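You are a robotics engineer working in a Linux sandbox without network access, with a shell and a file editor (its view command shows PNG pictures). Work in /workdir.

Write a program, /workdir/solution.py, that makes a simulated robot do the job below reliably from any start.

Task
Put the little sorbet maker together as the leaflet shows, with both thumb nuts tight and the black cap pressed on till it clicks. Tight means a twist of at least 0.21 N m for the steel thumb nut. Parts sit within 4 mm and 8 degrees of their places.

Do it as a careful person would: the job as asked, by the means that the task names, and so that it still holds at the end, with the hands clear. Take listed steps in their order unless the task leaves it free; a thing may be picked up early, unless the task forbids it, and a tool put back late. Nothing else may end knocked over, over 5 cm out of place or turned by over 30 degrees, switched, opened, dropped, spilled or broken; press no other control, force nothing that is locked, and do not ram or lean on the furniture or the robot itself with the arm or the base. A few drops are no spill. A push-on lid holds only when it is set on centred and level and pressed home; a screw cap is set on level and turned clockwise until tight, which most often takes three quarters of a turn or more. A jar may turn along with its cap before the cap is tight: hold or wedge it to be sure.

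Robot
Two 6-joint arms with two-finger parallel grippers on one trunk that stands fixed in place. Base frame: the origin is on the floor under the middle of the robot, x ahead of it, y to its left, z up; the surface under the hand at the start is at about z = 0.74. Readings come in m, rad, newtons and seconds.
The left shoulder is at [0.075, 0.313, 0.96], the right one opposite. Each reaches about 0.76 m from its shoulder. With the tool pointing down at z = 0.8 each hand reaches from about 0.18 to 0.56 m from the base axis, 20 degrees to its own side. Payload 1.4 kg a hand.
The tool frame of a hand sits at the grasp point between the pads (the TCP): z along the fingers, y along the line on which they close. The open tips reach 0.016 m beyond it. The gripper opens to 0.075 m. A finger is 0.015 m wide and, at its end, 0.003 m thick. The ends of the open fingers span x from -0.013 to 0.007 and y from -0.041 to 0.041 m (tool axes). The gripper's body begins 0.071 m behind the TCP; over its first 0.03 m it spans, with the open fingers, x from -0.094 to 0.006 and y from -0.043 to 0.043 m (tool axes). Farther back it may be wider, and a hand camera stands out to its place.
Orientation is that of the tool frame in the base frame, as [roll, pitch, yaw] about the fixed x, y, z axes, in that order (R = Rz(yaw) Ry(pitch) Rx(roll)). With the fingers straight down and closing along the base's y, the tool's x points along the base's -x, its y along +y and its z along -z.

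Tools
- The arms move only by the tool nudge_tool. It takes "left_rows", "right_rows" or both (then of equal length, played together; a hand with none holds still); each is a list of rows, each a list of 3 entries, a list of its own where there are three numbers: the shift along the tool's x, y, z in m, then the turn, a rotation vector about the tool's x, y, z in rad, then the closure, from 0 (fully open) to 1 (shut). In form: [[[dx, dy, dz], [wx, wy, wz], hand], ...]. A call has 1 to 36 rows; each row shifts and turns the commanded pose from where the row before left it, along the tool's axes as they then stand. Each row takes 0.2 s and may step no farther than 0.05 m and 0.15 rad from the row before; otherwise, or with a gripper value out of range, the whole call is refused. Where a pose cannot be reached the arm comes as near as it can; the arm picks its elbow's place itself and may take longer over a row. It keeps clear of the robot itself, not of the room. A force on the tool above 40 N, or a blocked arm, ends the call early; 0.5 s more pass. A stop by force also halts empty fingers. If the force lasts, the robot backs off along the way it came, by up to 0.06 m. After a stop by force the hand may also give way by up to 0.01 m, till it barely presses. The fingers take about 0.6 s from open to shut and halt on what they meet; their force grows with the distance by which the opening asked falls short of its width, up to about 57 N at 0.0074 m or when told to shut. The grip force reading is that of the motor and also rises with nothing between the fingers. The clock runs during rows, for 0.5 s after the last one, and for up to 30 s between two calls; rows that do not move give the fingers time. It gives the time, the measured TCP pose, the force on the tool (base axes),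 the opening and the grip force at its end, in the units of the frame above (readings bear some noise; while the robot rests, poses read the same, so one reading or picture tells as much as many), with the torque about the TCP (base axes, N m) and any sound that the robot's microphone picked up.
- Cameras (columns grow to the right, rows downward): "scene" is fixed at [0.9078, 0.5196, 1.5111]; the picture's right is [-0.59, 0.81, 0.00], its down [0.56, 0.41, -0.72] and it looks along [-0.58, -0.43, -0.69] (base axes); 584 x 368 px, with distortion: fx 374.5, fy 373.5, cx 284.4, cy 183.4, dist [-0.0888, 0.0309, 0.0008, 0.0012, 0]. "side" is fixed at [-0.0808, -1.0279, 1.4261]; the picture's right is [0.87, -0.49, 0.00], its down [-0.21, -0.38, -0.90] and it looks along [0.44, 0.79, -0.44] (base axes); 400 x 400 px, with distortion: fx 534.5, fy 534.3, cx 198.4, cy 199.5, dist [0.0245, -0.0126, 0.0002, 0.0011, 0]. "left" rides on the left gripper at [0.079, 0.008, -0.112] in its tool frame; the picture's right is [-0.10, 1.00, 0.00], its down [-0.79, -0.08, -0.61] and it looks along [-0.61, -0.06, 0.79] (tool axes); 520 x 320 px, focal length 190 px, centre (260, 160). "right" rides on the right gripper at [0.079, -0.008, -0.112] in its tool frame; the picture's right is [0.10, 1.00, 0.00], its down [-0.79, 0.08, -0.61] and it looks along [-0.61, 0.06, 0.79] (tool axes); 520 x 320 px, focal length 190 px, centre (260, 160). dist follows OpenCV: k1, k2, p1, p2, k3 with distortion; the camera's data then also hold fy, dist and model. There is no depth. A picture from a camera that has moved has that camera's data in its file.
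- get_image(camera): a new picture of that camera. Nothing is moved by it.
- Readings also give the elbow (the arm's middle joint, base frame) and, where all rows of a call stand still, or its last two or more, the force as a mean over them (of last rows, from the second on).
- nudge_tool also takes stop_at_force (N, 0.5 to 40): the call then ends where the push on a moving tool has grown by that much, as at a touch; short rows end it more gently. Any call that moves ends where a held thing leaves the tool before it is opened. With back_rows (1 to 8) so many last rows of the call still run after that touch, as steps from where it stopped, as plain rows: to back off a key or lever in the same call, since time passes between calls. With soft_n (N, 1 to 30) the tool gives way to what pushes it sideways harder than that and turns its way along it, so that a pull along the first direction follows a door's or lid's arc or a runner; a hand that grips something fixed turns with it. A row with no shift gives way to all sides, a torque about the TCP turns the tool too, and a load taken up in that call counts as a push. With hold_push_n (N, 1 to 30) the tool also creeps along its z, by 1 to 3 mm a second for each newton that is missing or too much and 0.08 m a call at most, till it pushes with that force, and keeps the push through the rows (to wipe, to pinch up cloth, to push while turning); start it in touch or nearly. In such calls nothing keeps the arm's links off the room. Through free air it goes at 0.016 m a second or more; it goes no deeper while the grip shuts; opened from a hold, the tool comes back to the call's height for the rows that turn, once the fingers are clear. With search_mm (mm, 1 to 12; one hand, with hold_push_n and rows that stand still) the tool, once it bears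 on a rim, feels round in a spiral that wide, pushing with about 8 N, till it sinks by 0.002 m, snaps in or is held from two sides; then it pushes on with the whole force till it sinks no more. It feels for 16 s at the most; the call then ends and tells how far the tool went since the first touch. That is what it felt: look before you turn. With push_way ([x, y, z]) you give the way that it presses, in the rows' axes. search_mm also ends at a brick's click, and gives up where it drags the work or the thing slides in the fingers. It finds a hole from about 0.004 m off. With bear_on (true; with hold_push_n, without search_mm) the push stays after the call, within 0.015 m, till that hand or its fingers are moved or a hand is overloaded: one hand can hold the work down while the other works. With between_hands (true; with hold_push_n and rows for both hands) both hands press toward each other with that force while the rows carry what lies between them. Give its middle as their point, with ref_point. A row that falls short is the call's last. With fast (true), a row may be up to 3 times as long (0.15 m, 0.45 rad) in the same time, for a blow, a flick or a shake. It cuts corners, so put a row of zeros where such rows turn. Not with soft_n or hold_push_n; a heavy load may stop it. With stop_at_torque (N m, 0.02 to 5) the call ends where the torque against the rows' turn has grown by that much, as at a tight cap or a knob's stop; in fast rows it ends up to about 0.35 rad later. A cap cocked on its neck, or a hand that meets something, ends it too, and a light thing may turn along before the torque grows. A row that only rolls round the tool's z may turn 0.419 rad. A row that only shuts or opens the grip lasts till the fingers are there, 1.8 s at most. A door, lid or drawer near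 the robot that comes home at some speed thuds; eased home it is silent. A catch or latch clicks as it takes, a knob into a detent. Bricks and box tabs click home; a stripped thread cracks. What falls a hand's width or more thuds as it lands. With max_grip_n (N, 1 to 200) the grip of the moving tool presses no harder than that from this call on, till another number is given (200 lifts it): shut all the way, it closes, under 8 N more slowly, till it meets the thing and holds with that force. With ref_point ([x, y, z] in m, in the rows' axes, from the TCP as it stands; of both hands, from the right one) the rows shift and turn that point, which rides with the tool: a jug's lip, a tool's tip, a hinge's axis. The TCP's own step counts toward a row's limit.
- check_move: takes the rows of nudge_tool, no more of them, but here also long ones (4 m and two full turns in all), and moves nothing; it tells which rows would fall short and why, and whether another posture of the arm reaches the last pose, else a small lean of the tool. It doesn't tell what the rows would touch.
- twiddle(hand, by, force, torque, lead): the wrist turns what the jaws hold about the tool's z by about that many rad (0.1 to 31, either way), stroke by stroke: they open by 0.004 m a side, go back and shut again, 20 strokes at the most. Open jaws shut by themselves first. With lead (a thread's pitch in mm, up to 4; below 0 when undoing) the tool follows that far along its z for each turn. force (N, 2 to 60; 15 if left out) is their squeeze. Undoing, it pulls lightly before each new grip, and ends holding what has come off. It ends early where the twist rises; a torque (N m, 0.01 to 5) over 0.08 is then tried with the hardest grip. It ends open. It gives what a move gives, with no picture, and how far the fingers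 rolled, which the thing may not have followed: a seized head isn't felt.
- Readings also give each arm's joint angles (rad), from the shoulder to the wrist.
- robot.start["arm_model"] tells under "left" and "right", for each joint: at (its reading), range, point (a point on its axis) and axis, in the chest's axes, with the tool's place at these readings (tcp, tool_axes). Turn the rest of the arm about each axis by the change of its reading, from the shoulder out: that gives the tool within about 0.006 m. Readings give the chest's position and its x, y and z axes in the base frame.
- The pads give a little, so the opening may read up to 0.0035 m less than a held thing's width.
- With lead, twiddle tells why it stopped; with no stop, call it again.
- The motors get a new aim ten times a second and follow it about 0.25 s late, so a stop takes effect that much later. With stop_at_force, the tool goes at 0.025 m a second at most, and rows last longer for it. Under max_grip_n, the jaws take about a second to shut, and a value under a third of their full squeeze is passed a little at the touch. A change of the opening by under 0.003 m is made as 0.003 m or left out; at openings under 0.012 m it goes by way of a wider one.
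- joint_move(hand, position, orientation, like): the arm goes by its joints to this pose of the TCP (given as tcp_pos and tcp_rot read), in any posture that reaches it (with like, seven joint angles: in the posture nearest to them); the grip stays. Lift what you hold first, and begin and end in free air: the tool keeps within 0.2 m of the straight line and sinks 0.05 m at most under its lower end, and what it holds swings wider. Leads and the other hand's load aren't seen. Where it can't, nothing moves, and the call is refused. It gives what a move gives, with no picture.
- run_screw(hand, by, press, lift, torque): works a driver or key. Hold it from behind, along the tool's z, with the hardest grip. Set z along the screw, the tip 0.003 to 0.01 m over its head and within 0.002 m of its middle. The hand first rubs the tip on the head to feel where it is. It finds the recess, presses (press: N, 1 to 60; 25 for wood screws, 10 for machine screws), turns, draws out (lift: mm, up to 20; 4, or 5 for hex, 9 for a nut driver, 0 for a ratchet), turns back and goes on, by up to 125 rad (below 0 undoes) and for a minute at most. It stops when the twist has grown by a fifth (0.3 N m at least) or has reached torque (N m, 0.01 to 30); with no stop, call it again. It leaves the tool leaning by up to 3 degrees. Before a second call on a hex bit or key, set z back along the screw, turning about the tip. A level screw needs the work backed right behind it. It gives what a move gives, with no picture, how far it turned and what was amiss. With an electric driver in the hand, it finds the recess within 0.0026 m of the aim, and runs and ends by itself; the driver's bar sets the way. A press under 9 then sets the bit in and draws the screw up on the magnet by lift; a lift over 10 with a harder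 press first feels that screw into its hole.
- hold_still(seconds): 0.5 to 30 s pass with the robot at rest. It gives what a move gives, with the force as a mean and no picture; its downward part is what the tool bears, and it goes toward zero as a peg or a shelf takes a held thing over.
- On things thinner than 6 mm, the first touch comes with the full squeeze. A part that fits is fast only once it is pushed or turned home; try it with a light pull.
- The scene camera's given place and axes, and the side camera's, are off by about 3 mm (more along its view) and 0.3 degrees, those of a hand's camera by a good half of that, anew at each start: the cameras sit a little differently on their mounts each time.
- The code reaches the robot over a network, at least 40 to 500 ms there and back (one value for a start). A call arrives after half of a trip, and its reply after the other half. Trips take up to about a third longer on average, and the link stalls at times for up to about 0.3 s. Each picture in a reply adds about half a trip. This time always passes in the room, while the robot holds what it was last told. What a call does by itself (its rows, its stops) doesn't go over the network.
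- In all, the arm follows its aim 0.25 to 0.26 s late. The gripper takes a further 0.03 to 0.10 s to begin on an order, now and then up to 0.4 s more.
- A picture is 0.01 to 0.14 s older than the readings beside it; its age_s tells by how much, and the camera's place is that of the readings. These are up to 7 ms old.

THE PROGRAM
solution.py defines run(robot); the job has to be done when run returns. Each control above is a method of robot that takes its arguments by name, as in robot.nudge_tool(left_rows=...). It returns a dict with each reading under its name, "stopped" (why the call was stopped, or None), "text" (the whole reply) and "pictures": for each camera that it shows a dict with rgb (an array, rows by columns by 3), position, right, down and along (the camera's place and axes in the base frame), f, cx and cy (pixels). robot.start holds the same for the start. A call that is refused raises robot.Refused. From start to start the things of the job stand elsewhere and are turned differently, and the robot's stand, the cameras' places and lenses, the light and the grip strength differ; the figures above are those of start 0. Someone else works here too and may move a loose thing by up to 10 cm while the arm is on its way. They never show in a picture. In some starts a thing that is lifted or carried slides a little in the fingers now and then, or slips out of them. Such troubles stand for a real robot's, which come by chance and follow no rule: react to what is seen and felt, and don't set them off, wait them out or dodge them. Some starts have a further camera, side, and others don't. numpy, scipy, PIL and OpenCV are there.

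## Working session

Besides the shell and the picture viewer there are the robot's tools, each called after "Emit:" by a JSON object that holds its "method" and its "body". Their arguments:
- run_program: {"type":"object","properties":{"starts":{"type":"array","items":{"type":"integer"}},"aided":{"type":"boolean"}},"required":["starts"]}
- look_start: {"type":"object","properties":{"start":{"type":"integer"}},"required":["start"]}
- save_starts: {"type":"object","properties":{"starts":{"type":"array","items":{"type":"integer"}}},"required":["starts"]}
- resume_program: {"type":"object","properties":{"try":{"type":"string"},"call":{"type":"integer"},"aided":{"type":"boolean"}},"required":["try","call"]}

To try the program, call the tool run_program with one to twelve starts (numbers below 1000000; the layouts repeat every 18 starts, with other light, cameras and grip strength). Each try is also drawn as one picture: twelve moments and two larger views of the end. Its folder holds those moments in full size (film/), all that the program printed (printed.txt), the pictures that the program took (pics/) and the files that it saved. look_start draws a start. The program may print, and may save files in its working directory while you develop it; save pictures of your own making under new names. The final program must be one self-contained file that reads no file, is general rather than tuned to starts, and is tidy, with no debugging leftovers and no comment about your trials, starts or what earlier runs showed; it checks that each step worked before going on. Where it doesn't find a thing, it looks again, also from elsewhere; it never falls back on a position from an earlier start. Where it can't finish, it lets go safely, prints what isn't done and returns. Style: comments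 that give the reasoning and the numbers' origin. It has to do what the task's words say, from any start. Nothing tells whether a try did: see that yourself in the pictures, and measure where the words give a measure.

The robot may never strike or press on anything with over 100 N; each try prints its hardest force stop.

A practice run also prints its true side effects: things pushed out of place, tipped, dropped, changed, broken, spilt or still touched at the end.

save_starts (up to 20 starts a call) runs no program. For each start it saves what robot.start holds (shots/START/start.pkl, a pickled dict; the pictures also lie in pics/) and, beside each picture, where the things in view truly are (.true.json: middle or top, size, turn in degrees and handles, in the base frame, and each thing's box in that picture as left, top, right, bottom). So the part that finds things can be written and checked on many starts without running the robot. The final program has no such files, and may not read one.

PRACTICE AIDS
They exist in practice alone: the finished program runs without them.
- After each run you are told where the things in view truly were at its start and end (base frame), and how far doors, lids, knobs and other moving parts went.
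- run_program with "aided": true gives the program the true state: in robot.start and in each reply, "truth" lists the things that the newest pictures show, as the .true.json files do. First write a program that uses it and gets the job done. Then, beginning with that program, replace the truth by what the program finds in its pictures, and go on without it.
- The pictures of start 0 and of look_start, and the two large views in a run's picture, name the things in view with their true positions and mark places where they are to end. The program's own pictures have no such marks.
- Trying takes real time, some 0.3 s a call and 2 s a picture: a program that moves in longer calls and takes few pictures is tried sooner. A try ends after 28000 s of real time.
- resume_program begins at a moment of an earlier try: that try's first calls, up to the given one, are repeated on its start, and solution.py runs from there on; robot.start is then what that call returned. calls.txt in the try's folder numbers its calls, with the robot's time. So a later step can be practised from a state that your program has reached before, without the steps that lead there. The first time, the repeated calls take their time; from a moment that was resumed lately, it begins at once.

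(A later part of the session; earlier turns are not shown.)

```bash
cd /workdir; cat src/k_job.py rec.py t5.py; cat devlib.py; cat dev.py sub.py
```

```text
# ----------------------------------------------------------------------------
# The job.
# ----------------------------------------------------------------------------
def fmt(v, k=1e3): return np.round(np.asarray(v) * k, 1).tolist()


class Job(Scene):
    def part(self, shape, k=0):
        return [body for body in self.things if body.shape is shape][k]

    def set_fingers(self, arm, opening, **options):
        arm.closure = float(np.clip(1 - opening / FULL_OPENING, 0, 1))
        arm.follow([arm.goal] * 3, **options)

    def arrive(self, arm, T, up, point=None, tolerance=0.5 * MM, tries=4):
        """Come down on T from up above it, again and again till the readings agree at point (tool frame)."""
        point = np.zeros(3) if point is None else point
        for attempt in range(tries):
            path = arm.solve(line(shift(up) @ T, T, norm(up) / 5.5), arm.play)
            if joint_room(path).min() < 0:
                raise Trouble("a straight move is out of reach")
            # Joints that the way down hardly moves get a run-up of their own, or friction would leave them anywhere.
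            travel = path[-1] - path[0]
            way = np.where(np.abs(travel) > 0.004, np.sign(travel), np.where(arm.way < 0, -1, 1))
            extra = way * np.maximum(0.016 - np.abs(travel), 0)
            path -= np.outer(np.linspace(1, 0, len(path)), extra)
            path[-1] = arm.solve(T, way)
            back = np.linspace(arm.goal, path[0], 2 + int(np.abs(path[0] - arm.goal).max() / 0.04))[1:]
            if arm.follow([*back, path[0], *path[1:-1], (path[-2] + 3 * path[-1]) / 4, path[-1]]):
                raise Trouble("the hand met something on its way down")
            miss = apply(arm.pose, point) - apply(T, point)
            print('   arrive', fmt(miss), fmt(arm.q - arm.goal), fmt(arm.bias))
            if norm(miss * [1, 1, 0.4]) < tolerance:
                break
            arm.learn(0.7)

    def sighted(self, views, body):
        """Fit body anew to close views."""
        others = self.but(body)
        pose, _ = search(views, body.shape, [body.pose], grid([0.008, 0.008, 0], 0.5 * MM), others)
        lean = 0.003 if tilt(body.pose) < 1e-6 else 0.04
        new = Body(body.shape, pose, [0.003, 0.003, 0.001, lean, lean, 0.08])
        fit(views, [new], others)
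        print('  sighted', body.shape.name, fmt(difference(new.pose, body.pose)), round(new.score, 2), round(new.seen))
        body.pose = new.pose
        set_upright(body)

    def pick(self, body, move):
        arm = move.arm
        self.park(self.other(arm))
        arm.closure, arm.opening = 1 - move.opening / FULL_OPENING, max(arm.opening, move.opening)
        T = body.pose @ move.hand
        up, height = way_in(T), hover_height(body, T)
        views = []
        for more in (0.09, 0.05):
            q = arm.solve(shift(up * (height + more)) @ T)
            if joint_room(q) > 0.05 and self.room(arm).gap(q)[0] > 0.01:
                self.travel(arm, q)
                views.append(self.look(arm))
                break
        self.travel(arm, arm.solve(shift(up * height) @ T))
        views.append(self.look(arm))
        self.sighted(views, body)
        T = body.pose @ move.hand
        self.arrive(arm, shift(up * (height - 0.016)) @ T, up * 0.02, tolerance=1.0 * MM, tries=3)
        arm.follow(arm.straight(T, 0.006))
        print('  at pick', fmt(difference(arm.pose, T)))
        self.set_fingers(arm, 0)
        print('  closed', fmt(difference(arm.pose, T)), arm.opening, arm.reply[arm.side + '_grasp_force'])
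        arm.held, arm.grip = body, inv(arm.pose) @ body.pose
        arm.follow(arm.straight(shift(up * 0.036) @ arm.target, 0.006))
        print('  lifted', fmt(difference(arm.pose, arm.target)), arm.opening, fmt(arm.force, 1))

    def bring_observer(self, arm, body, target, postures):
        """Put the other hand's camera where it sees body and target well, from another side than arm's."""
        observer, others = self.other(arm), self.but()
        centre = apply(body.pose, body.shape.middle * [1, 1, 0.3])
        own = unit((arm.pose @ arm.mount())[:3, 3] - centre)

        def worth(view):
            seen = [visible_edges(view, b, [o for o in others if o is not b])[3].sum() for b in (body, target)]
            return seen[0] * np.sqrt(seen[1]) * norm(np.cross(own, unit(view.camera[:3, 3] - centre))) ** 2

        options = self.lookouts(observer, centre, self.room(observer, postures=postures))
        print('  observer options', len(options))
        self.travel(observer, max(options, key=worth).q)
        return self.look(observer)

    def measure(self, arm, body, targets):
        views = [self.look(arm), self.look(self.other(arm))]
        others = self.but(body, *targets)
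        pose, _ = search(views, body.shape, [body.pose], grid([0.006] * 3, 0.75 * MM), others + targets)
        new = [Body(body.shape, pose, [0.003] * 3 + [0.03] * 3)] + [Body(t.shape, t.pose, [0.002, 0.002, 0.001, 0.004, 0.004, 0.02]) for t in targets]
        fit(views, new, others)
        for old, b in zip([body, *targets], new):
            print('  measured', b.shape.name, fmt(difference(b.pose, old.pose)), round(b.score, 2), round(b.seen))
            old.pose = b.pose
        if arm.held:
            arm.grip = inv(arm.pose) @ body.pose
        self.shots.append((views, [Body(b.shape, b.pose) for b in new], others))

    def place(self, body, move, seat, rise, entries):
        """seat: pose in the pail's frame."""
        arm, pail = move.arm, self.part(PAIL)
        seat = seat[np.argmin([norm(difference(pail.pose @ s, move.goal)[3:]) for s in seat])] if body.shape.folds else inv(pail.pose) @ move.goal
        hand = lambda height: pail.pose @ shift(0, 0, height) @ seat @ inv(arm.grip)
        self.travel(arm, arm.solve(hand(rise)))
        self.bring_observer(arm, body, pail, [arm.solve(hand(h)) for h in (0, rise / 2)])
        self.measure(arm, body, [pail])
        base = arm.grip[:3, 3]
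        self.arrive(arm, hand(rise - 0.012), 0.02 * EZ, base, tries=2)
        self.arrive(arm, hand(entries[0] + 0.005), 0.02 * EZ, base)
        self.measure(arm, body, [pail])
        print('  off', fmt(difference(body.pose, pail.pose @ shift(0, 0, entries[0] + 0.005) @ seat)))
        self.arrive(arm, hand(entries[0] + 0.005), 0.02 * EZ, base)
        for height in [e - 0.005 for e in entries] + [0, -0.003, -0.006]:
            arm.follow(arm.straight(hand(height), 0.004))
            print('  down to', fmt(height), fmt(apply(arm.pose, base) - apply(hand(0), base)), fmt(arm.force, 1), arm.reply['stopped'], arm.reply.get('sound'))
        self.measure(arm, body, [pail])
        print('  seated at', fmt(difference(body.pose, pail.pose @ seat)))
        arm.follow(arm.straight(hand(-0.001), 0.004))
        self.set_fingers(arm, move.opening)
        T = arm.target
        arm.held = None
        arm.follow(arm.straight(shift(0, 0, hover_height(body, T)) @ T, 0.008))
        self.measure(arm, body, [pail])
        print('  released at', fmt(difference(body.pose, pail.pose @ seat)))
        self.park(self.other(arm))


import pickle as _pk, time as _tm, traceback as _tb, os as _os
class Recorder:
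    def __init__(s, robot): s._r=robot; s.start=robot.start; s.Refused=robot.Refused; s.log=[]; s.n=0
    def __getattr__(s, name):
        def call(**kw):
            try: r=getattr(s._r,name)(**kw)
            except s.Refused as e: s.log.append((name,kw,('REFUSED',str(e)))); raise
            s.n+=1; s.log.append((name,kw,r)); return r
        return call
    def save(s): _pk.dump((s.start,s.log),open('log.pkl','wb'))
_SH={s.name:s for s in (BENCH,PAIL,CAN,DASHER,LID,BRIDGE,NUT,CRANK,CAP,UNSEEN.shape)}
_CL={c.__name__:c for c in (Arm,Body,View,Move,Shape,Job)}
class _P(_pk.Pickler):
    def persistent_id(s,o):
        if isinstance(o,Recorder): return ('robot',)
        if isinstance(o,Shape) and _SH.get(o.name) is o: return ('shape',o.name)
        if isinstance(o,type) and _CL.get(o.__name__) is o: return ('class',o.__name__)
def _load(path,robot=None):
    class U(_pk.Unpickler):
        def persistent_load(s,p): return robot if p[0]=='robot' else _SH[p[1]] if p[0]=='shape' else _CL[p[1]]
    return U(open(path,'rb')).load()
def checkpoint(job,tag):
    shots,job.shots=job.shots,[]
    job.calls=job.robot.n; _P(open(f'state_{tag}.pkl','wb')).dump(job); job.shots=shots
    print('== checkpoint',tag,'call',job.robot.n,'real %.0f'%(_tm.time()-_T0))
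def restore(robot,path):
    job=_load(path,robot); robot.n=job.calls; return job
def save_shots(job):
    for views,_,_ in job.shots:
        for v in views: v.field=v.tints=v.colour=None
    _P(open('shots.pkl','wb')).dump(job.shots)
_T0=_tm.time()
def run(robot):
    robot=Recorder(robot); J=Job(robot); J.shots=[]
    try:
        J.survey(); checkpoint(J,'survey')
        rnd=spin(2,np.arange(24)*15*DEG); two=spin(2,np.arange(2)*np.pi)
        for S,seat,rise,entries in [(CAN,shift(0,0,.0155)@rnd,.15,[.0145]),(DASHER,shift(0,0,.018)@two,.155,[.1325]),(LID,shift(0,0,.144)@rnd,.09,[.07,.059,.039,.007]),(BRIDGE,shift(0,0,.172)@two,.062,[.042,.031,.025,.011])]:
            b=J.part(S)
            for a in J.arms: J.park(a)
            m=plan_move(J.arms,J.room,b,J.part(PAIL).pose@seat,rise); print(S.name,m.arm.side,m.cost)
            J.pick(b,m); J.place(b,m,seat,rise,entries); checkpoint(J,S.name)
    except Exception: _tb.print_exc(); print(_tb.format_exc())
    finally: robot.save(); save_shots(J)
from dev import *
import types,os
def arms_of(st):
    rb=types.SimpleNamespace(start=st); return {h:Arm(rb,h) for h in('left','right')}
def load9(path):
    st,log=pickle.load(open(path,'rb')); A=arms_of(st); V=[]
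    for l in log:
        a=A[l['h']]
        if 'cmd' in l:
            a.read(l['r']); a.play=np.sign(l['cmd'][0]-np.array(l['r'][l['h']+'_joint angles'])[[0,1,3,4,5,6]])*([-1,1,1,1,1,-1] if l['h']=='left' else [1,1,1,1,-1,1])
        else: a.play=l['play']; a.opening=l['opening']
        v=View(a,l['pic']); v.tag=l.get('tag',''); v.l=l; V.append(v)
    return st,A,V
def calibrated(path,redo=False):
    st,A,V=load9(path); c=path.replace('log.pkl','cal.pkl')
    if redo or not os.path.exists(c):
        t=time.time();n=calibrate(list(A.values()),V,[find_features(v) for v in V]); print(path,time.time()-t,n)
        pickle.dump(([a.errors for a in A.values()],[v.rest for v in V]),open(c,'wb'))
    e,r=pickle.load(open(c,'rb'))
    for a,x in zip(A.values(),e): a.errors=x
    for v,x in zip(V,r): v.rest=x; v.place(x)
    return st,A,V
def truth(st):
    tr={}
    for t in st['truth']: tr.setdefault(t['name'],[]).append(t)
    return tr
def overlay(view,bodies,scale=4,box=None,others=(),draw=True,pad=10,size=None):
    im=view.rgb[...,::-1]; P=[visible_edges(view,b,[o for o in (*bodies,*others) if o is not b])[1] for b in bodies]
    if box is None:
        a=np.vstack(P) if sum(map(len,P)) else np.array([[0,0],[519,319]]); lo=np.maximum(a.min(0)-pad,0).astype(int); hi=np.minimum(a.max(0)+pad,[520,320]).astype(int)
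    else: lo,hi=np.array(box[:2]),np.array(box[2:])
    if size: scale=size/max(hi-lo)
    im=cv2.resize(im[lo[1]:hi[1],lo[0]:hi[0]],None,fx=scale,fy=scale,interpolation=cv2.INTER_CUBIC)
    if draw:
        for p,c in zip(P,[(255,0,255),(255,255,0),(0,255,255),(0,0,255)]*5):
            for u in (p-lo+0.5)*scale-0.5: cv2.circle(im,tuple(np.round(u*4).astype(int)),3,c,-1,cv2.LINE_AA,2)
    return cv2.rotate(im,cv2.ROTATE_180)
def montage(ims,cols,path='tmp/a.png'):
    H=max(i.shape[0] for i in ims);W=max(i.shape[1] for i in ims)
    ims=[cv2.copyMakeBorder(i,0,H-i.shape[0],0,W-i.shape[1],0) for i in ims]
    while len(ims)%cols: ims.append(np.zeros_like(ims[0]))
    cv2.imwrite(path,np.vstack([np.hstack(ims[i:i+cols]) for i in range(0,len(ims),cols)]))
def crop(view,c,r,size=400):
    u,d=view.project(np.array(c)); k=r/d*view.f
    M=np.array([[-2*k/size,0,u[0]+k],[0,-2*k/size,u[1]+k]])
    return cv2.warpAffine(view.rgb[...,::-1],M,(size,size),flags=cv2.INTER_CUBIC|cv2.WARP_INVERSE_MAP)
def dimfit(views,maker,params,pose,free=None,reaches=(4,3,2,2,1.5,1.5,1,1,0.8,0.8,0.8),spread=None,others=(),sig=3.0,verbose=True):
    """fit pose + dimensions; maker(**params)->Shape"""
    params=dict(params); free=list(params) if free is None else free; p0=dict(params); n=len(free)
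    spread=np.r_[[0.01]*3,[0.01,0.01,0.1]] if spread is None else np.array(spread)
    stiff=np.r_[spread,[sig]*n,np.tile(VIEW_SPREAD,len(views))]**-2.0
    rests=np.zeros((len(views),6)); pose0=pose
    for reach in reaches:
        S=maker(**params); H=np.diag(stiff); g=stiff*np.r_[difference(pose,pose0),[params[k]-p0[k] for k in free],rests.ravel()]
        Sd=[]
        for k in free:
            for d in (1e-3,-1e-3):
                s=maker(**{**params,k:params[k]+d})
                if len(s.points)==len(S.points): break
            Sd.append((s,d))
        fo=to=0
        for k,v in enumerate(views):
            v.place(v.rest+rests[k]); b=Body(S,pose)
            pts,px,nr,w=visible_edges(v,b,others)
            if len(pts)==0: continue
            eye=apply(inv(pose),v.camera[:3,3]); allp=S.edges_from(eye)[0]
            from scipy.spatial import cKDTree
            idx=cKDTree(apply(pose,allp)).query(pts)[1]
            off,s=edge_offsets(v,px,nr,reach); fo+=w@(s*np.exp(-.5*(off/.7)**2)); to+=w.sum()
            w=w*s/(1+(off/reach)**2)**2/(0.5*reach)**2
            bp=(nr[:,None]@v.by_point(pts))[:,0]
            J=np.zeros((len(pts),len(stiff))); J[:,:3]=bp; J[:,3:6]=np.cross(pts-pose[:3,3],bp)
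            for j,(sd,d) in enumerate(Sd):
                q=sd.edges_from(eye)[0]
                if len(q)==len(allp): J[:,6+j]=(((q-allp)[idx]/d@pose[:3,:3].T)*bp).sum(1)
            J[:,6+n+6*k:6+n+6*k+6]=np.c_[-bp,-np.cross(pts-v.camera[:3,3],bp)]
            H+=J.T*w@J; g-=J.T@(w*off)
        C=np.linalg.inv(H); st=-C@g; pose=moved(pose,st[:6])
        for j,k in enumerate(free): params[k]+=st[6+j]
        rests+=st[6+n:].reshape(-1,6)
    for k,v in enumerate(views): v.place(v.rest+rests[k])
    sd=np.sqrt(np.diag(C))
    if verbose: print('pos',pose[:3,3],'yaw %.1f tilt %.1f score %.2f'%(heading(pose)/DEG,tilt(pose)/DEG,fo/to),' '.join('%s=%.2f(%.2f)'%(k,params[k],sd[6+j]) for j,k in enumerate(free)))
    return Body(maker(**params),pose),params
def ortho(V,z,x0,x1,y0,y1,step=0.001,n=None):
    X,Y=np.meshgrid(np.arange(x1,x0,-step),np.arange(y1,y0,-step),indexing='ij'); P=np.dstack([X,Y,0*X+z]); S=[]
    for v in V:
        px,d=v.project(P); ok=(sample(v.clear,px)>.99)&(d>0.05)&(d<0.55)
        if ok.mean()>0.05: S.append(np.where(ok[...,None],sample(v.rgb,px).astype(np.float32),np.nan))
    import warnings; warnings.simplefilter('ignore')
    return np.nan_to_num(np.nanmedian(S,0)).astype(np.uint8)[...,::-1].copy()
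def layout(s):
    out={}
    for f in glob.glob(f'/workdir/shots/{s}/pics/*.true.json'):
        j=json.load(open(f)); j=j if isinstance(j,list) else j.get('things',j)
        for t in j:
            l=out.setdefault(t['name'],[])
            if not any(np.allclose(t['centre'],u['centre']) for u in l): l.append(t)
    return out
NAMES={'little sorbet pail':PAIL,'little cream can':CAN,'little dasher':DASHER,'can lid':LID,'iron bridge':BRIDGE,'little crank':CRANK,'steel thumb nut':NUT,'shaft cap':CAP}
def middle(S): return (S.points.min(0)+S.points.max(0))/2 if S is not CAP else np.array([0,0,.01])
def sub(path,*pairs):
    s=open(path).read()
    for a,b in pairs:
        assert s.count(a)==1,(path,s.count(a),a); s=s.replace(a,b)
    open(path,'w').write(s)
def survey_of(run,stage='cal'):
    """Scene + calibrated survey views of a recorded run"""
    st,log=pickle.load(open(f'/workdir/runs/{run}/log.pkl','rb')); meta=pickle.load(open(f'/workdir/runs/{run}/views.pkl','rb'))
    S=Scene(types.SimpleNamespace(start=st)); A={a.side:a for a in S.arms}; V=[]; tr={}
    pics=[r for n,k,r in log if n=='get_image']
    for (side,play,op),r in zip(meta,pics):
        a=A[side]; a.play,a.opening=play,op; V.append(View(a,r['pictures'][side]))
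        for t in r.get('truth',[]):
            l=tr.setdefault(t['name'],[])
            if not any(np.allclose(t['centre'],u['centre'],atol=.003) for u in l): l.append(t)
    c=f'/workdir/runs/{run}/{stage}.pkl'
    if stage=='cal' and not os.path.exists(c):
        S.tracks=calibrate(S.arms,V); save_stage(run,stage,S,V)
    e,r,S.tracks,things=pickle.load(open(c,'rb'))
    for a,x in zip(S.arms,e): a.errors=x.copy(); a.q=a.goal=PARK*MIRROR[a.side]; a.aim=forward(a.side,a.q)
    for v,x in zip(V,r): v.rest=x; v.place(x)
    S.things=[]
    for n,P,sc in things: b=Body(SHAPES[n],P); b.score=sc; S.things.append(b)
    return S,V,tr
SHAPES={s.name:s for s in [BENCH,*NAMES.values()]}
def save_stage(run,stage,S,V):
    pickle.dump(([a.errors for a in S.arms],[v.rest for v in V],S.tracks,[(b.shape.name,b.pose,b.score) for b in S.things if b.shape.name!='unseen']),open(f'/workdir/runs/{run}/{stage}.pkl','wb'))
RUNS={int(p.split('start')[1]):os.path.basename(p) for p in glob.glob('/workdir/runs/01[123]_start*')}
RUNS=dict(sorted(RUNS.items()))
def tname(S): return [k for k in NAMES if NAMES[k] is S][0]
def miss(b,tr):
    d=[apply(b.pose,middle(b.shape))-t['centre'] for t in tr.get(tname(b.shape),[])]
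    return min(d,key=norm) if d else np.ones(3)
def pmap(f,xs):
    import multiprocessing as mp
    cv2.setNumThreads(1)
    with mp.Pool(2) as p: return p.map(f,list(xs),1)
import glob
for _f in sorted(glob.glob('/workdir/src/*.py')): exec(compile(open(_f).read(),_f,'exec'))
import pickle,sys,time,json
np.set_printoptions(precision=4, suppress=True, linewidth=170)
def sub(path,*pairs):
    s=open(path).read()
    for a,b in pairs:
        assert s.count(a)==1,(path,s.count(a),a); s=s.replace(a,b)
    open(path,'w').write(s)
def between(path,a,b,new):
    s=open(path).read(); assert s.count(a)==1,(path,s.count(a),a); i=s.index(a); j=s.index(b,i+1) if b else len(s)
    open(path,'w').write(s[:i]+new+s[j:])
```

Emit:
{"method": "run_program", "body": {"starts": [9], "aided": true}}

```text
start 9: the program ran to its end; ended at 463 s after 211 calls; force stops 0; side effects: none; picture: runs/014_start9/film.png
truly, at the start (base frame, m): little sorbet pail middle [0.322, -0.036, 0.838], turned 160.0 degrees; little cream can middle [0.446, -0.223, 0.807], turned -105.0 degrees; little dasher middle [0.339, -0.375, 0.838], turned -116.0 degrees; can lid middle [0.308, -0.221, 0.753], turned -98.0 degrees; iron bridge middle [0.465, 0.227, 0.766], turned -90.0 degrees; little crank middle [0.383, 0.176, 0.777], turned -27.0 degrees; steel thumb nut middle [0.387, 0.384, 0.749], turned 82.0 degrees; steel thumb nut middle [0.272, 0.243, 0.749], turned -100.0 degrees; shaft cap middle [0.499, 0.027, 0.75], turned -119.0 degrees; brass column middle [0.318, 0.445, 0.79], turned -90.0 degrees; sorbet maker leaflet middle [0.629, 0.167, 0.873], turned -90.0 degrees; roof knob middle [0.318, 0.49, 0.763], turned -90.0 degrees; feeder flower middle [0.318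, 0.53, 0.763], turned -90.0 degrees; feeder roof middle [0.438, 0.483, 0.757], turned -90.0 degrees
truly, at the end (base frame, m): little sorbet pail middle [0.322, -0.037, 0.838], turned 160.0 degrees; little cream can middle [0.321, -0.036, 0.821], turned -36.0 degrees; little dasher middle [0.321, -0.036, 0.856], turned -24.0 degrees; can lid middle [0.321, -0.036, 0.895], turned -163.0 degrees; iron bridge middle [0.321, -0.038, 0.931], turned -21.0 degrees; little crank middle [0.383, 0.176, 0.777], turned -27.0 degrees; steel thumb nut middle [0.387, 0.384, 0.749], turned 82.0 degrees; steel thumb nut middle [0.272, 0.243, 0.749], turned -100.0 degrees; shaft cap middle [0.499, 0.027, 0.75], turned -119.0 degrees; sorbet maker leaflet middle [0.629, 0.167, 0.873], turned -90.0 degrees; jalousie leaflet middle [0.631, -0.257, 0.873], turned 90.0 degrees
int lid call 170 real 686
bridge left 1.0485601826203887
  sighted bridge [1.2, -0.1, 0.0, 2.2, 0.0, 0.7] 0.87 199
   arrive [-0.8, 0.4, -0.7] [1.3, -2.2, 7.9, -7.0, -0.7, 0.1] [1.1, 4.4, -0.2, -1.3, 0.2, -1.6]
  at pick [-1.2, 0.3, 0.1, -1.6, 0.5, 0.4]
  closed [0.1, 0.1, -0.1, -0.7, -8.4, -4.4] 0.0299 56.1
  lifted [-6.7, 1.3, -13.8, 13.2, 27.2, -10.0] 0.0299 [-0.4, -0.2, -6.6]
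  observer options 80
  measured bridge [0.4, 0.6, 2.2, 27.0, -12.9, -5.8] 0.72 331
  measured pail [-1.5, -0.8, 0.0, -6.5, 4.0, 2.2] 0.6 537
   arrive [-5.1, 3.0, -7.0] [-3.5, 3.7, 10.8, 13.1, -7.6, -2.9] [0.0, -4.6, -7.4, -13.3, 1.5, -3.7]
   arrive [-3.9, 2.9, -7.6] [-0.8, 11.3, 1.8, 20.1, -9.1, -0.7] [2.5, -7.2, -15.0, -22.5, 6.8, -1.6]
   arrive [-3.4, 2.3, -1.3] [-1.8, -4.1, 3.3, 14.6, -5.3, -1.1] [3.1, -15.1, -16.2, -36.5, 13.2, -1.1]
   arrive [0.0, 0.5, -1.8] [1.3, 1.2, 4.6, -3.6, -1.6, 0.9] [4.3, -12.2, -18.5, -46.7, 16.9, -0.3]
   arrive [1.1, -0.4, -0.4] [1.6, 4.7, -4.3, 0.2, -0.3, 3.3] [3.4, -13.0, -21.7, -44.2, 18.0, -1.0]
   arrive [-0.9, 0.1, -0.6] [-3.3, 0.8, 0.4, 2.3, 4.6, -0.8] [2.3, -16.3, -18.7, -44.4, 18.2, -3.3]
  measured bridge [0.6, -0.1, 0.3, 11.8, -7.3, 2.9] 0.68 324
  measured pail [-0.9, -0.0, 0.0, 1.5, -1.0, -8.4] 0.68 488
  off [-0.1, 0.6, -0.8, 15.4, -6.0, 10.8]
   arrive [-0.5, 0.5, 0.5] [-1.2, -0.8, -1.9, 5.6, 2.8, -1.8] [4.6, -16.9, -19.0, -46.0, 15.0, -2.7]
   arrive [1.0, 1.2, 0.3] [5.0, -1.4, -0.2, 1.4, -4.6, 4.6] [5.4, -16.3, -17.7, -49.9, 13.0, -1.5]
   arrive [-0.3, -0.9, 0.4] [-1.0, 0.8, -2.1, 0.4, -0.7, -3.9] [1.9, -15.4, -17.5, -50.8, 16.2, -4.7]
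   arrive [-1.4, 0.9, -1.7] [-3.3, -1.2, 6.6, -0.2, 4.7, -3.5] [2.6, -15.9, -16.1, -51.1, 16.7, -2.0]
  down to 37.0 [-0.6, 0.3, 37.2] [0.8, 0.1, -1.3] None None
  down to 26.0 [-0.0, -0.6, 27.4] [0.5, 0.1, -0.4] None None
  down to 20.0 [2.9, -1.7, 25.3] [0.3, -2.0, 3.0] None None
  down to 6.0 [2.9, -2.1, 21.4] [-4.8, 2.0, 5.1] None None
  down to 0.0 [2.7, -2.3, 20.0] [-3.5, 0.8, 6.8] None None
  down to -3.0 [3.2, -2.8, 19.0] [-4.0, 2.3, 8.1] None None
  down to -6.0 [3.7, -3.3, 18.5] [-5.0, 2.2, 8.3] None None
  measured bridge [1.8, -5.4, 0.2, -0.0, -21.6, 5.6] 0.53 323
  measured pail [0.7, -0.5, -0.0, 1.6, 5.7, 7.3] 0.63 524
  seated at [2.8, -7.4, 18.0, -18.8, -85.6, 3.8]
  measured bridge [-0.5, 5.5, -2.2, 20.4, -22.4, -15.7] 0.44 349
  measured pail [-1.1, 0.7, -0.7, -0.5, -4.0, -11.6] 0.74 524
  released at [4.0, -2.7, 16.6, 0.7, -103.9, -1.4]
== checkpoint bridge call 211 real 949
```

```bash
cd /workdir; cat runs/014_start9/printed.txt | cut -c1-200; ls runs/014_start9
```

```text
bench [0.465  0.2279 0.7407] 0 0 0.61
pail [ 0.3214 -0.036   0.7393] 160 0 0.69
can [ 0.4453 -0.2225  0.7395] 2 0 0.54
lid [ 0.3075 -0.221   0.7405] -1 0 0.82
dasher [ 0.339  -0.3745  0.74  ] 64 0 0.62
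bridge [0.4653 0.2277 0.7579] 90 0 0.82
crank [0.3488 0.1931 0.7497] -27 9 0.71
cap [0.499  0.0276 0.7388] 0 0 0.64
nut [0.3869 0.3845 0.7393] 51 0 0.68
nut [0.2716 0.2435 0.7401] -12 0 0.66
== checkpoint survey call 52 real 229
can right 0.19991248636383377
  sighted can [0.8, -0.7, 0.3, -1.0, 3.7, 1.0] 0.71 419
   arrive [-0.4, 0.8, 0.1] [-1.2, 1.3, -3.0, 4.0, 8.0, -4.1] [-1.9, 3.3, -5.6, 2.5, 1.3, -4.2]
  at pick [-1.7, 1.1, -0.0, 4.6, 4.9, 5.7]
  closed [-2.9, -0.4, -0.2, -7.9, 9.5, -0.1] 0.0042 56.1
  lifted [-8.0, -1.7, -6.9, -16.0, 36.7, 2.4] 0.0042 [-0.9, 0.0, -6.0]
  observer options 80
  measured can [-0.4, 1.6, 3.6, 36.4, 7.1, -1.0] 0.62 454
  measured pail [0.2, 0.2, -0.3, 0.7, 0.8, 0.8] 0.64 739
   arrive [-4.0, -3.1, -4.7] [3.6, 11.9, -0.7, 12.0, -2.7, -1.6] [-2.6, -0.7, -8.9, -4.8, 4.2, -2.8]
   arrive [-0.7, -2.5, -1.6] [0.6, -1.6, 6.3, 0.7, -5.3, -0.4] [-5.2, -9.1, -8.4, -13.2, 6.0, -1.7]
   arrive [-1.3, 0.5, -0.8] [-1.5, 3.8, -1.8, 2.1, 6.5, 0.2] [-5.6, -8.0, -12.8, -13.7, 9.8, -1.4]
   arrive [1.1, -0.3, 0.2] [-0.0, 2.0, -3.3, 1.2, -3.3, -0.5] [-4.5, -10.6, -11.6, -15.1, 5.2, -1.5]
   arrive [0.3, -0.3, -0.3] [-1.1, -2.9, 5.4, -5.4, 0.3, -0.8] [-4.5, -12.0, -9.2, -16.0, 7.5, -1.2]
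  measured can [-1.5, -1.1, -1.7, -0.1, 11.1, 0.0] 0.77 278
  measured pail [-1.1, -0.8, 0.1, -7.4, 9.3, 1.4] 0.55 931
  off [0.6, -0.3, -1.2, 10.2, -0.5, -0.9]
   arrive [-1.3, -1.0, -1.4] [-0.4, 1.9, 2.2, 1.5, 0.4, 2.9] [-4.5, -12.0, -9.2, -16.0, 7.5, -1.2]
   arrive [1.1, 0.3, 0.3] [-0.2, 0.1, -0.7, -1.5, -2.3, 2.4] [-4.2, -13.3, -10.8, -17.0, 7.2, -3.2]
   arrive [-1.1, 0.3, 0.2] [3.2, -1.7, 1.1, 1.2, -1.1, 1.2] [-4.0, -13.4, -10.3, -16.0, 8.9, -4.9]
   arrive [0.1, 1.1, 1.8] [1.2, -2.6, -3.8, 3.3, 1.1, -1.0] [-6.3, -12.2, -11.1, -16.8, 9.6, -5.7]
  down to 9.5 [0.6, 0.8, 10.4] [0.0, -0.5, 1.7] None None
  down to 0.0 [0.6, -0.2, 0.4] [-0.3, 0.0, -0.1] None None
  down to -3.0 [0.6, -0.6, -1.0] [0.1, 0.6, 2.1] None None
  down to -6.0 [0.6, -0.6, -1.1] [1.8, 1.8, 5.7] None None
  measured can [0.3, 0.8, 0.4, 7.9, -5.1, -0.0] 0.75 251
  measured pail [1.3, -0.4, 0.4, -0.7, -7.0, 3.8] 0.55 941
  seated at [0.8, 1.0, -0.4, 8.6, -0.5, 1.6]
  measured can [-1.9, -0.9, -0.2, -8.9, 5.2, 0.0] 0.74 376
  measured pail [-0.5, 0.5, -0.5, 3.5, 1.9, -4.8] 0.66 863
  released at [-0.5, -0.3, -0.1, -3.8, 2.8, 6.4]
== checkpoint can call 88 real 379
dasher right 0.16044987842174652
  sighted dasher [-0.5, -0.5, -0.4, -1.8, 3.7, 0.4] 0.69 200
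   arrive [1.6, 0.0, -0.8] [1.5, 5.5, 0.2, -6.9, -2.0, 2.7] [-6.2, 7.4, -7.4, -7.2, 4.2, -5.6]
   arrive [1.1, -0.8, -0.4] [-7.8, 4.5, -2.0, -4.4, 10.6, -6.8] [-7.3, 3.5, -7.6, -2.4, 5.6, -7.5]
   arrive [-0.1, -0.1, 0.5] [-2.2, -0.9, -1.6, 1.9, 3.5, -1.0] [-1.9, 0.4, -6.2, 0.7, -1.8, -2.7]
  at pick [-0.5, 0.5, 1.1, 0.9, -1.2, -0.7]
  closed [-0.3, 0.2, 0.6, -4.3, 1.3, -3.9] 0.011 55.9
  lifted [-4.9, 0.9, -2.3, -1.7, 17.8, -4.3] 0.011 [-0.5, 0.1, -3.9]
  observer options 80
  measured dasher [1.8, 1.3, -0.2, 1.9, -6.5, -13.2] 0.58 977
  measured pail [0.1, 1.7, -0.2, 9.8, -0.9, 3.3] 0.72 616
   arrive [-2.4, -3.7, -2.5] [2.2, 0.5, 4.0, 7.9, -7.6, 2.8] [-4.6, -1.9, -9.5, -2.5, 2.4, -4.4]
   arrive [-1.4, 0.4, 0.4] [-0.1, 4.8, -8.1, 7.9, 2.7, 4.1] [-6.2, -2.2, -12.4, -8.0, 7.8, -6.4]
   arrive [-0.3, -1.3, 0.3] [1.2, -3.2, 1.5, 2.4, -3.3, -2.2] [-6.1, -5.6, -6.7, -13.5, 5.9, -9.3]
   arrive [2.7, -0.5, 0.6] [-5.9, 5.4, -7.5, 1.9, 2.9, -6.8] [-7.0, -3.3, -7.7, -15.2, 8.2, -7.8]
   arrive [-0.6, 0.7, 0.3] [1.9, 0.1, -1.2, 0.7, -0.4, 2.6] [-2.8, -7.1, -2.4, -16.6, 6.2, -3.0]
   arrive [-0.6, -1.6, -0.5] [1.3, -2.1, 2.7, 2.1, -4.9, 1.5] [-4.1, -7.2, -1.6, -17.1, 6.5, -4.8]
  measured dasher [-0.0, -1.0, 0.2, -14.1, 2.0, 4.6] 0.61 940
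  measured pail [0.2, 0.2, -0.3, 0.6, -1.2, -2.1] 0.72 664
  off [0.7, -2.0, 0.4, -17.7, 3.6, 4.1]
   arrive [-0.6, 0.9, 0.4] [-1.8, -1.4, 0.8, -1.1, 5.3, 1.5] [-5.1, -5.7, -3.5, -18.5, 9.9, -5.9]
   arrive [-0.2, 0.4, -1.1] [-1.3, 1.1, 3.2, -3.4, 3.9, -1.8] [-3.8, -4.7, -4.1, -17.8, 6.2, -6.9]
   arrive [0.1, -0.3, -0.9] [1.0, 1.1, 1.8, -1.3, -2.5, 0.6] [-2.9, -5.5, -6.4, -15.4, 3.4, -5.6]
   arrive [0.1, 0.3, -0.2] [4.2, -3.3, 5.0, -4.8, -5.0, 0.8] [-3.6, -6.2, -7.6, -14.5, 5.2, -6.1]
  down to 127.5 [0.2, -1.3, 127.6] [3.2, 2.4, 1.8] None None
  down to 0.0 [0.1, -2.1, 0.6] [1.2, -0.6, 2.1] None None
  down to -3.0 [0.2, -1.7, 0.5] [2.1, 1.8, 5.5] None None
  down to -6.0 [2.0, 0.1, 0.0] [-1.4, -1.4, 6.5] None None
  measured dasher [-0.7, 1.7, 1.4, 19.4, -2.9, 27.0] 0.49 52
  measured pail [0.4, -0.1, 0.8, -3.8, -0.2, -0.7] 0.67 1054
  seated at [1.8, 2.5, 1.2, 23.0, -11.1, 26.9]
  measured dasher [-1.4, -2.8, -2.6, -28.1, 14.3, -51.1] 0.6 234
  measured pail [-0.5, -0.1, -0.3, 1.4, 1.1, -0.2] 0.7 857
  released at [0.9, -0.2, -1.0, -6.6, 1.9, -24.0]
== checkpoint dasher call 128 real 522
lid right 1.0145984232749399
  sighted lid [3.3, 0.5, 1.9, 0.7, -5.6, 0.3] 0.84 330
   arrive [1.3, -0.1, 0.6] [-2.6, 0.6, -4.4, 1.5, 3.6, -11.0] [-5.1, 1.1, -7.6, 3.1, 5.4, -11.2]
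   arrive [0.7, 0.4, 0.1] [-0.6, 2.2, -3.7, 1.6, 1.9, -0.1] [-3.3, 0.7, -4.5, 2.1, 2.8, -3.5]
  at pick [-0.3, 0.0, 2.2, 2.1, 1.1, -1.5]
  closed [-0.4, 0.1, 2.3, 0.1, 1.0, -1.5] 0.0271 55.7
  lifted [0.7, 0.1, -1.6, -4.5, 2.1, -0.6] 0.0271 [1.2, -1.1, -4.4]
  observer options 80
  measured lid [2.7, -1.9, -1.4, -15.3, -30.7, 0.1] 0.63 320
  measured pail [1.6, -1.0, 0.8, -0.1, -3.3, -4.3] 0.58 688
   arrive [1.5, 0.4, -2.2] [1.7, 11.1, -7.9, 1.9, -6.6, 0.8] [-3.5, -1.1, -6.4, 2.5, 2.6, -5.1]
   arrive [-0.3, -1.3, -0.7] [0.8, 1.1, 0.3, 3.6, -5.6, -0.1] [-4.6, -8.9, -0.9, 1.2, 7.2, -5.7]
   arrive [-0.4, 0.4, -0.3] [-1.1, 0.3, 1.6, -0.9, 4.9, 1.3] [-5.2, -9.7, -1.1, -1.3, 11.1, -5.6]
   arrive [1.1, 0.5, 1.7] [-0.7, 4.4, -12.8, 7.4, -0.6, -0.3] [-4.4, -9.9, -2.2, -0.7, 7.7, -6.5]
   arrive [-0.2, -1.3, -1.8] [-2.7, -0.0, 7.4, -3.3, 0.4, -5.5] [-4.0, -13.0, 6.7, -5.9, 8.1, -6.3]
   arrive [-0.5, 0.8, -0.5] [3.2, -3.3, 6.4, -6.2, -1.0, 5.6] [-2.1, -13.0, 1.5, -3.6, 7.8, -2.4]
  measured lid [0.7, -0.3, 0.2, -5.5, 6.9, 0.0] 0.66 314
  measured pail [1.4, -0.3, 0.1, -2.0, -3.0, -2.3] 0.6 689
  off [-0.1, 0.9, -0.2, -1.1, 7.5, 0.5]
   arrive [1.1, -0.3, -0.1] [-1.7, 3.3, -4.2, 1.7, -1.6, -1.7] [-4.3, -10.6, -3.0, 0.8, 8.6, -6.4]
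   arrive [-0.5, -0.6, 0.1] [-0.4, -0.3, -0.1, 2.9, -0.3, -1.3] [-3.1, -12.9, -0.1, -0.4, 9.7, -5.2]
   arrive [0.1, 0.7, 0.6] [0.7, 2.7, -5.9, 3.5, 1.2, 0.8] [-2.8, -12.7, -0.0, -2.5, 9.9, -4.3]
   arrive [0.4, -0.5, 0.8] [-1.2, -1.3, -1.3, 1.3, -1.0, -1.1] [-3.3, -14.6, 4.1, -4.9, 9.1, -4.9]
  down to 65.0 [-1.1, 0.8, 63.7] [6.3, 4.2, 1.6] None None
  down to 54.0 [-1.7, 0.6, 53.1] [7.1, 3.5, 1.2] None None
  down to 34.0 [-0.2, 0.7, 35.5] [-1.5, -1.1, 0.5] None None
  down to 2.0 [-0.6, 1.7, 4.8] [0.4, -0.1, 1.1] None None
  down to 0.0 [-1.2, 2.7, 4.5] [1.6, -0.4, 3.5] None None
  down to -3.0 [-1.4, 3.8, 3.9] [0.4, 0.9, 4.1] None None
  down to -6.0 [-2.0, 5.5, 3.7] [1.9, 1.3, 5.7] None None
  measured lid [-0.4, 0.5, 0.6, 5.2, 9.6, 0.3] 0.66 247
  measured pail [1.3, -0.4, -0.2, 0.2, -1.8, -2.6] 0.62 756
  seated at [-2.8, 6.9, 4.9, 35.0, 17.9, -1.0]
  measured lid [2.2, -4.1, -1.0, 19.2, 14.9, 0.3] 0.71 287
  measured pail [0.0, -0.2, 0.1, -4.5, 0.8, 6.0] 0.66 751
  released at [-0.7, 2.3, 3.8, 58.6, 32.2, -6.9]
== checkpoint lid call 170 real 686
bridge left 1.0485601826203887
  sighted bridge [1.2, -0.1, 0.0, 2.2, 0.0, 0.7] 0.87 199
   arrive [-0.8, 0.4, -0.7] [1.3, -2.2, 7.9, -7.0, -0.7, 0.1] [1.1, 4.4, -0.2, -1.3, 0.2, -1.6]
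  at pick [-1.2, 0.3, 0.1, -1.6, 0.5, 0.4]
  closed [0.1, 0.1, -0.1, -0.7, -8.4, -4.4] 0.0299 56.1
  lifted [-6.7, 1.3, -13.8, 13.2, 27.2, -10.0] 0.0299 [-0.4, -0.2, -6.6]
  observer options 80
  measured bridge [0.4, 0.6, 2.2, 27.0, -12.9, -5.8] 0.72 331
  measured pail [-1.5, -0.8, 0.0, -6.5, 4.0, 2.2] 0.6 537
   arrive [-5.1, 3.0, -7.0] [-3.5, 3.7, 10.8, 13.1, -7.6, -2.9] [0.0, -4.6, -7.4, -13.3, 1.5, -3.7]
   arrive [-3.9, 2.9, -7.6] [-0.8, 11.3, 1.8, 20.1, -9.1, -0.7] [2.5, -7.2, -15.0, -22.5, 6.8, -1.6]
   arrive [-3.4, 2.3, -1.3] [-1.8, -4.1, 3.3, 14.6, -5.3, -1.1] [3.1, -15.1, -16.2, -36.5, 13.2, -1.1]
   arrive [0.0, 0.5, -1.8] [1.3, 1.2, 4.6, -3.6, -1.6, 0.9] [4.3, -12.2, -18.5, -46.7, 16.9, -0.3]
   arrive [1.1, -0.4, -0.4] [1.6, 4.7, -4.3, 0.2, -0.3, 3.3] [3.4, -13.0, -21.7, -44.2, 18.0, -1.0]
   arrive [-0.9, 0.1, -0.6] [-3.3, 0.8, 0.4, 2.3, 4.6, -0.8] [2.3, -16.3, -18.7, -44.4, 18.2, -3.3]
  measured bridge [0.6, -0.1, 0.3, 11.8, -7.3, 2.9] 0.68 324
  measured pail [-0.9, -0.0, 0.0, 1.5, -1.0, -8.4] 0.68 488
  off [-0.1, 0.6, -0.8, 15.4, -6.0, 10.8]
   arrive [-0.5, 0.5, 0.5] [-1.2, -0.8, -1.9, 5.6, 2.8, -1.8] [4.6, -16.9, -19.0, -46.0, 15.0, -2.7]
   arrive [1.0, 1.2, 0.3] [5.0, -1.4, -0.2, 1.4, -4.6, 4.6] [5.4, -16.3, -17.7, -49.9, 13.0, -1.5]
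   arrive [-0.3, -0.9, 0.4] [-1.0, 0.8, -2.1, 0.4, -0.7, -3.9] [1.9, -15.4, -17.5, -50.8, 16.2, -4.7]
   arrive [-1.4, 0.9, -1.7] [-3.3, -1.2, 6.6, -0.2, 4.7, -3.5] [2.6, -15.9, -16.1, -51.1, 16.7, -2.0]
  down to 37.0 [-0.6, 0.3, 37.2] [0.8, 0.1, -1.3] None None
  down to 26.0 [-0.0, -0.6, 27.4] [0.5, 0.1, -0.4] None None
  down to 20.0 [2.9, -1.7, 25.3] [0.3, -2.0, 3.0] None None
  down to 6.0 [2.9, -2.1, 21.4] [-4.8, 2.0, 5.1] None None
  down to 0.0 [2.7, -2.3, 20.0] [-3.5, 0.8, 6.8] None None
  down to -3.0 [3.2, -2.8, 19.0] [-4.0, 2.3, 8.1] None None
  down to -6.0 [3.7, -3.3, 18.5] [-5.0, 2.2, 8.3] None None
  measured bridge [1.8, -5.4, 0.2, -0.0, -21.6, 5.6] 0.53 323
  measured pail [0.7, -0.5, -0.0, 1.6, 5.7, 7.3] 0.63 524
  seated at [2.8, -7.4, 18.0, -18.8, -85.6, 3.8]
  measured bridge [-0.5, 5.5, -2.2, 20.4, -22.4, -15.7] 0.44 349
  measured pail [-1.1, 0.7, -0.7, -0.5, -4.0, -11.6] 0.74 524
  released at [4.0, -2.7, 16.6, 0.7, -103.9, -1.4]
== checkpoint bridge call 211 real 949
calls.txt
film
film.png
log.pkl
pics
printed.txt
shots.pkl
solution.py
state_bridge.pkl
state_can.pkl
state_dasher.pkl
state_lid.pkl
state_survey.pkl
```

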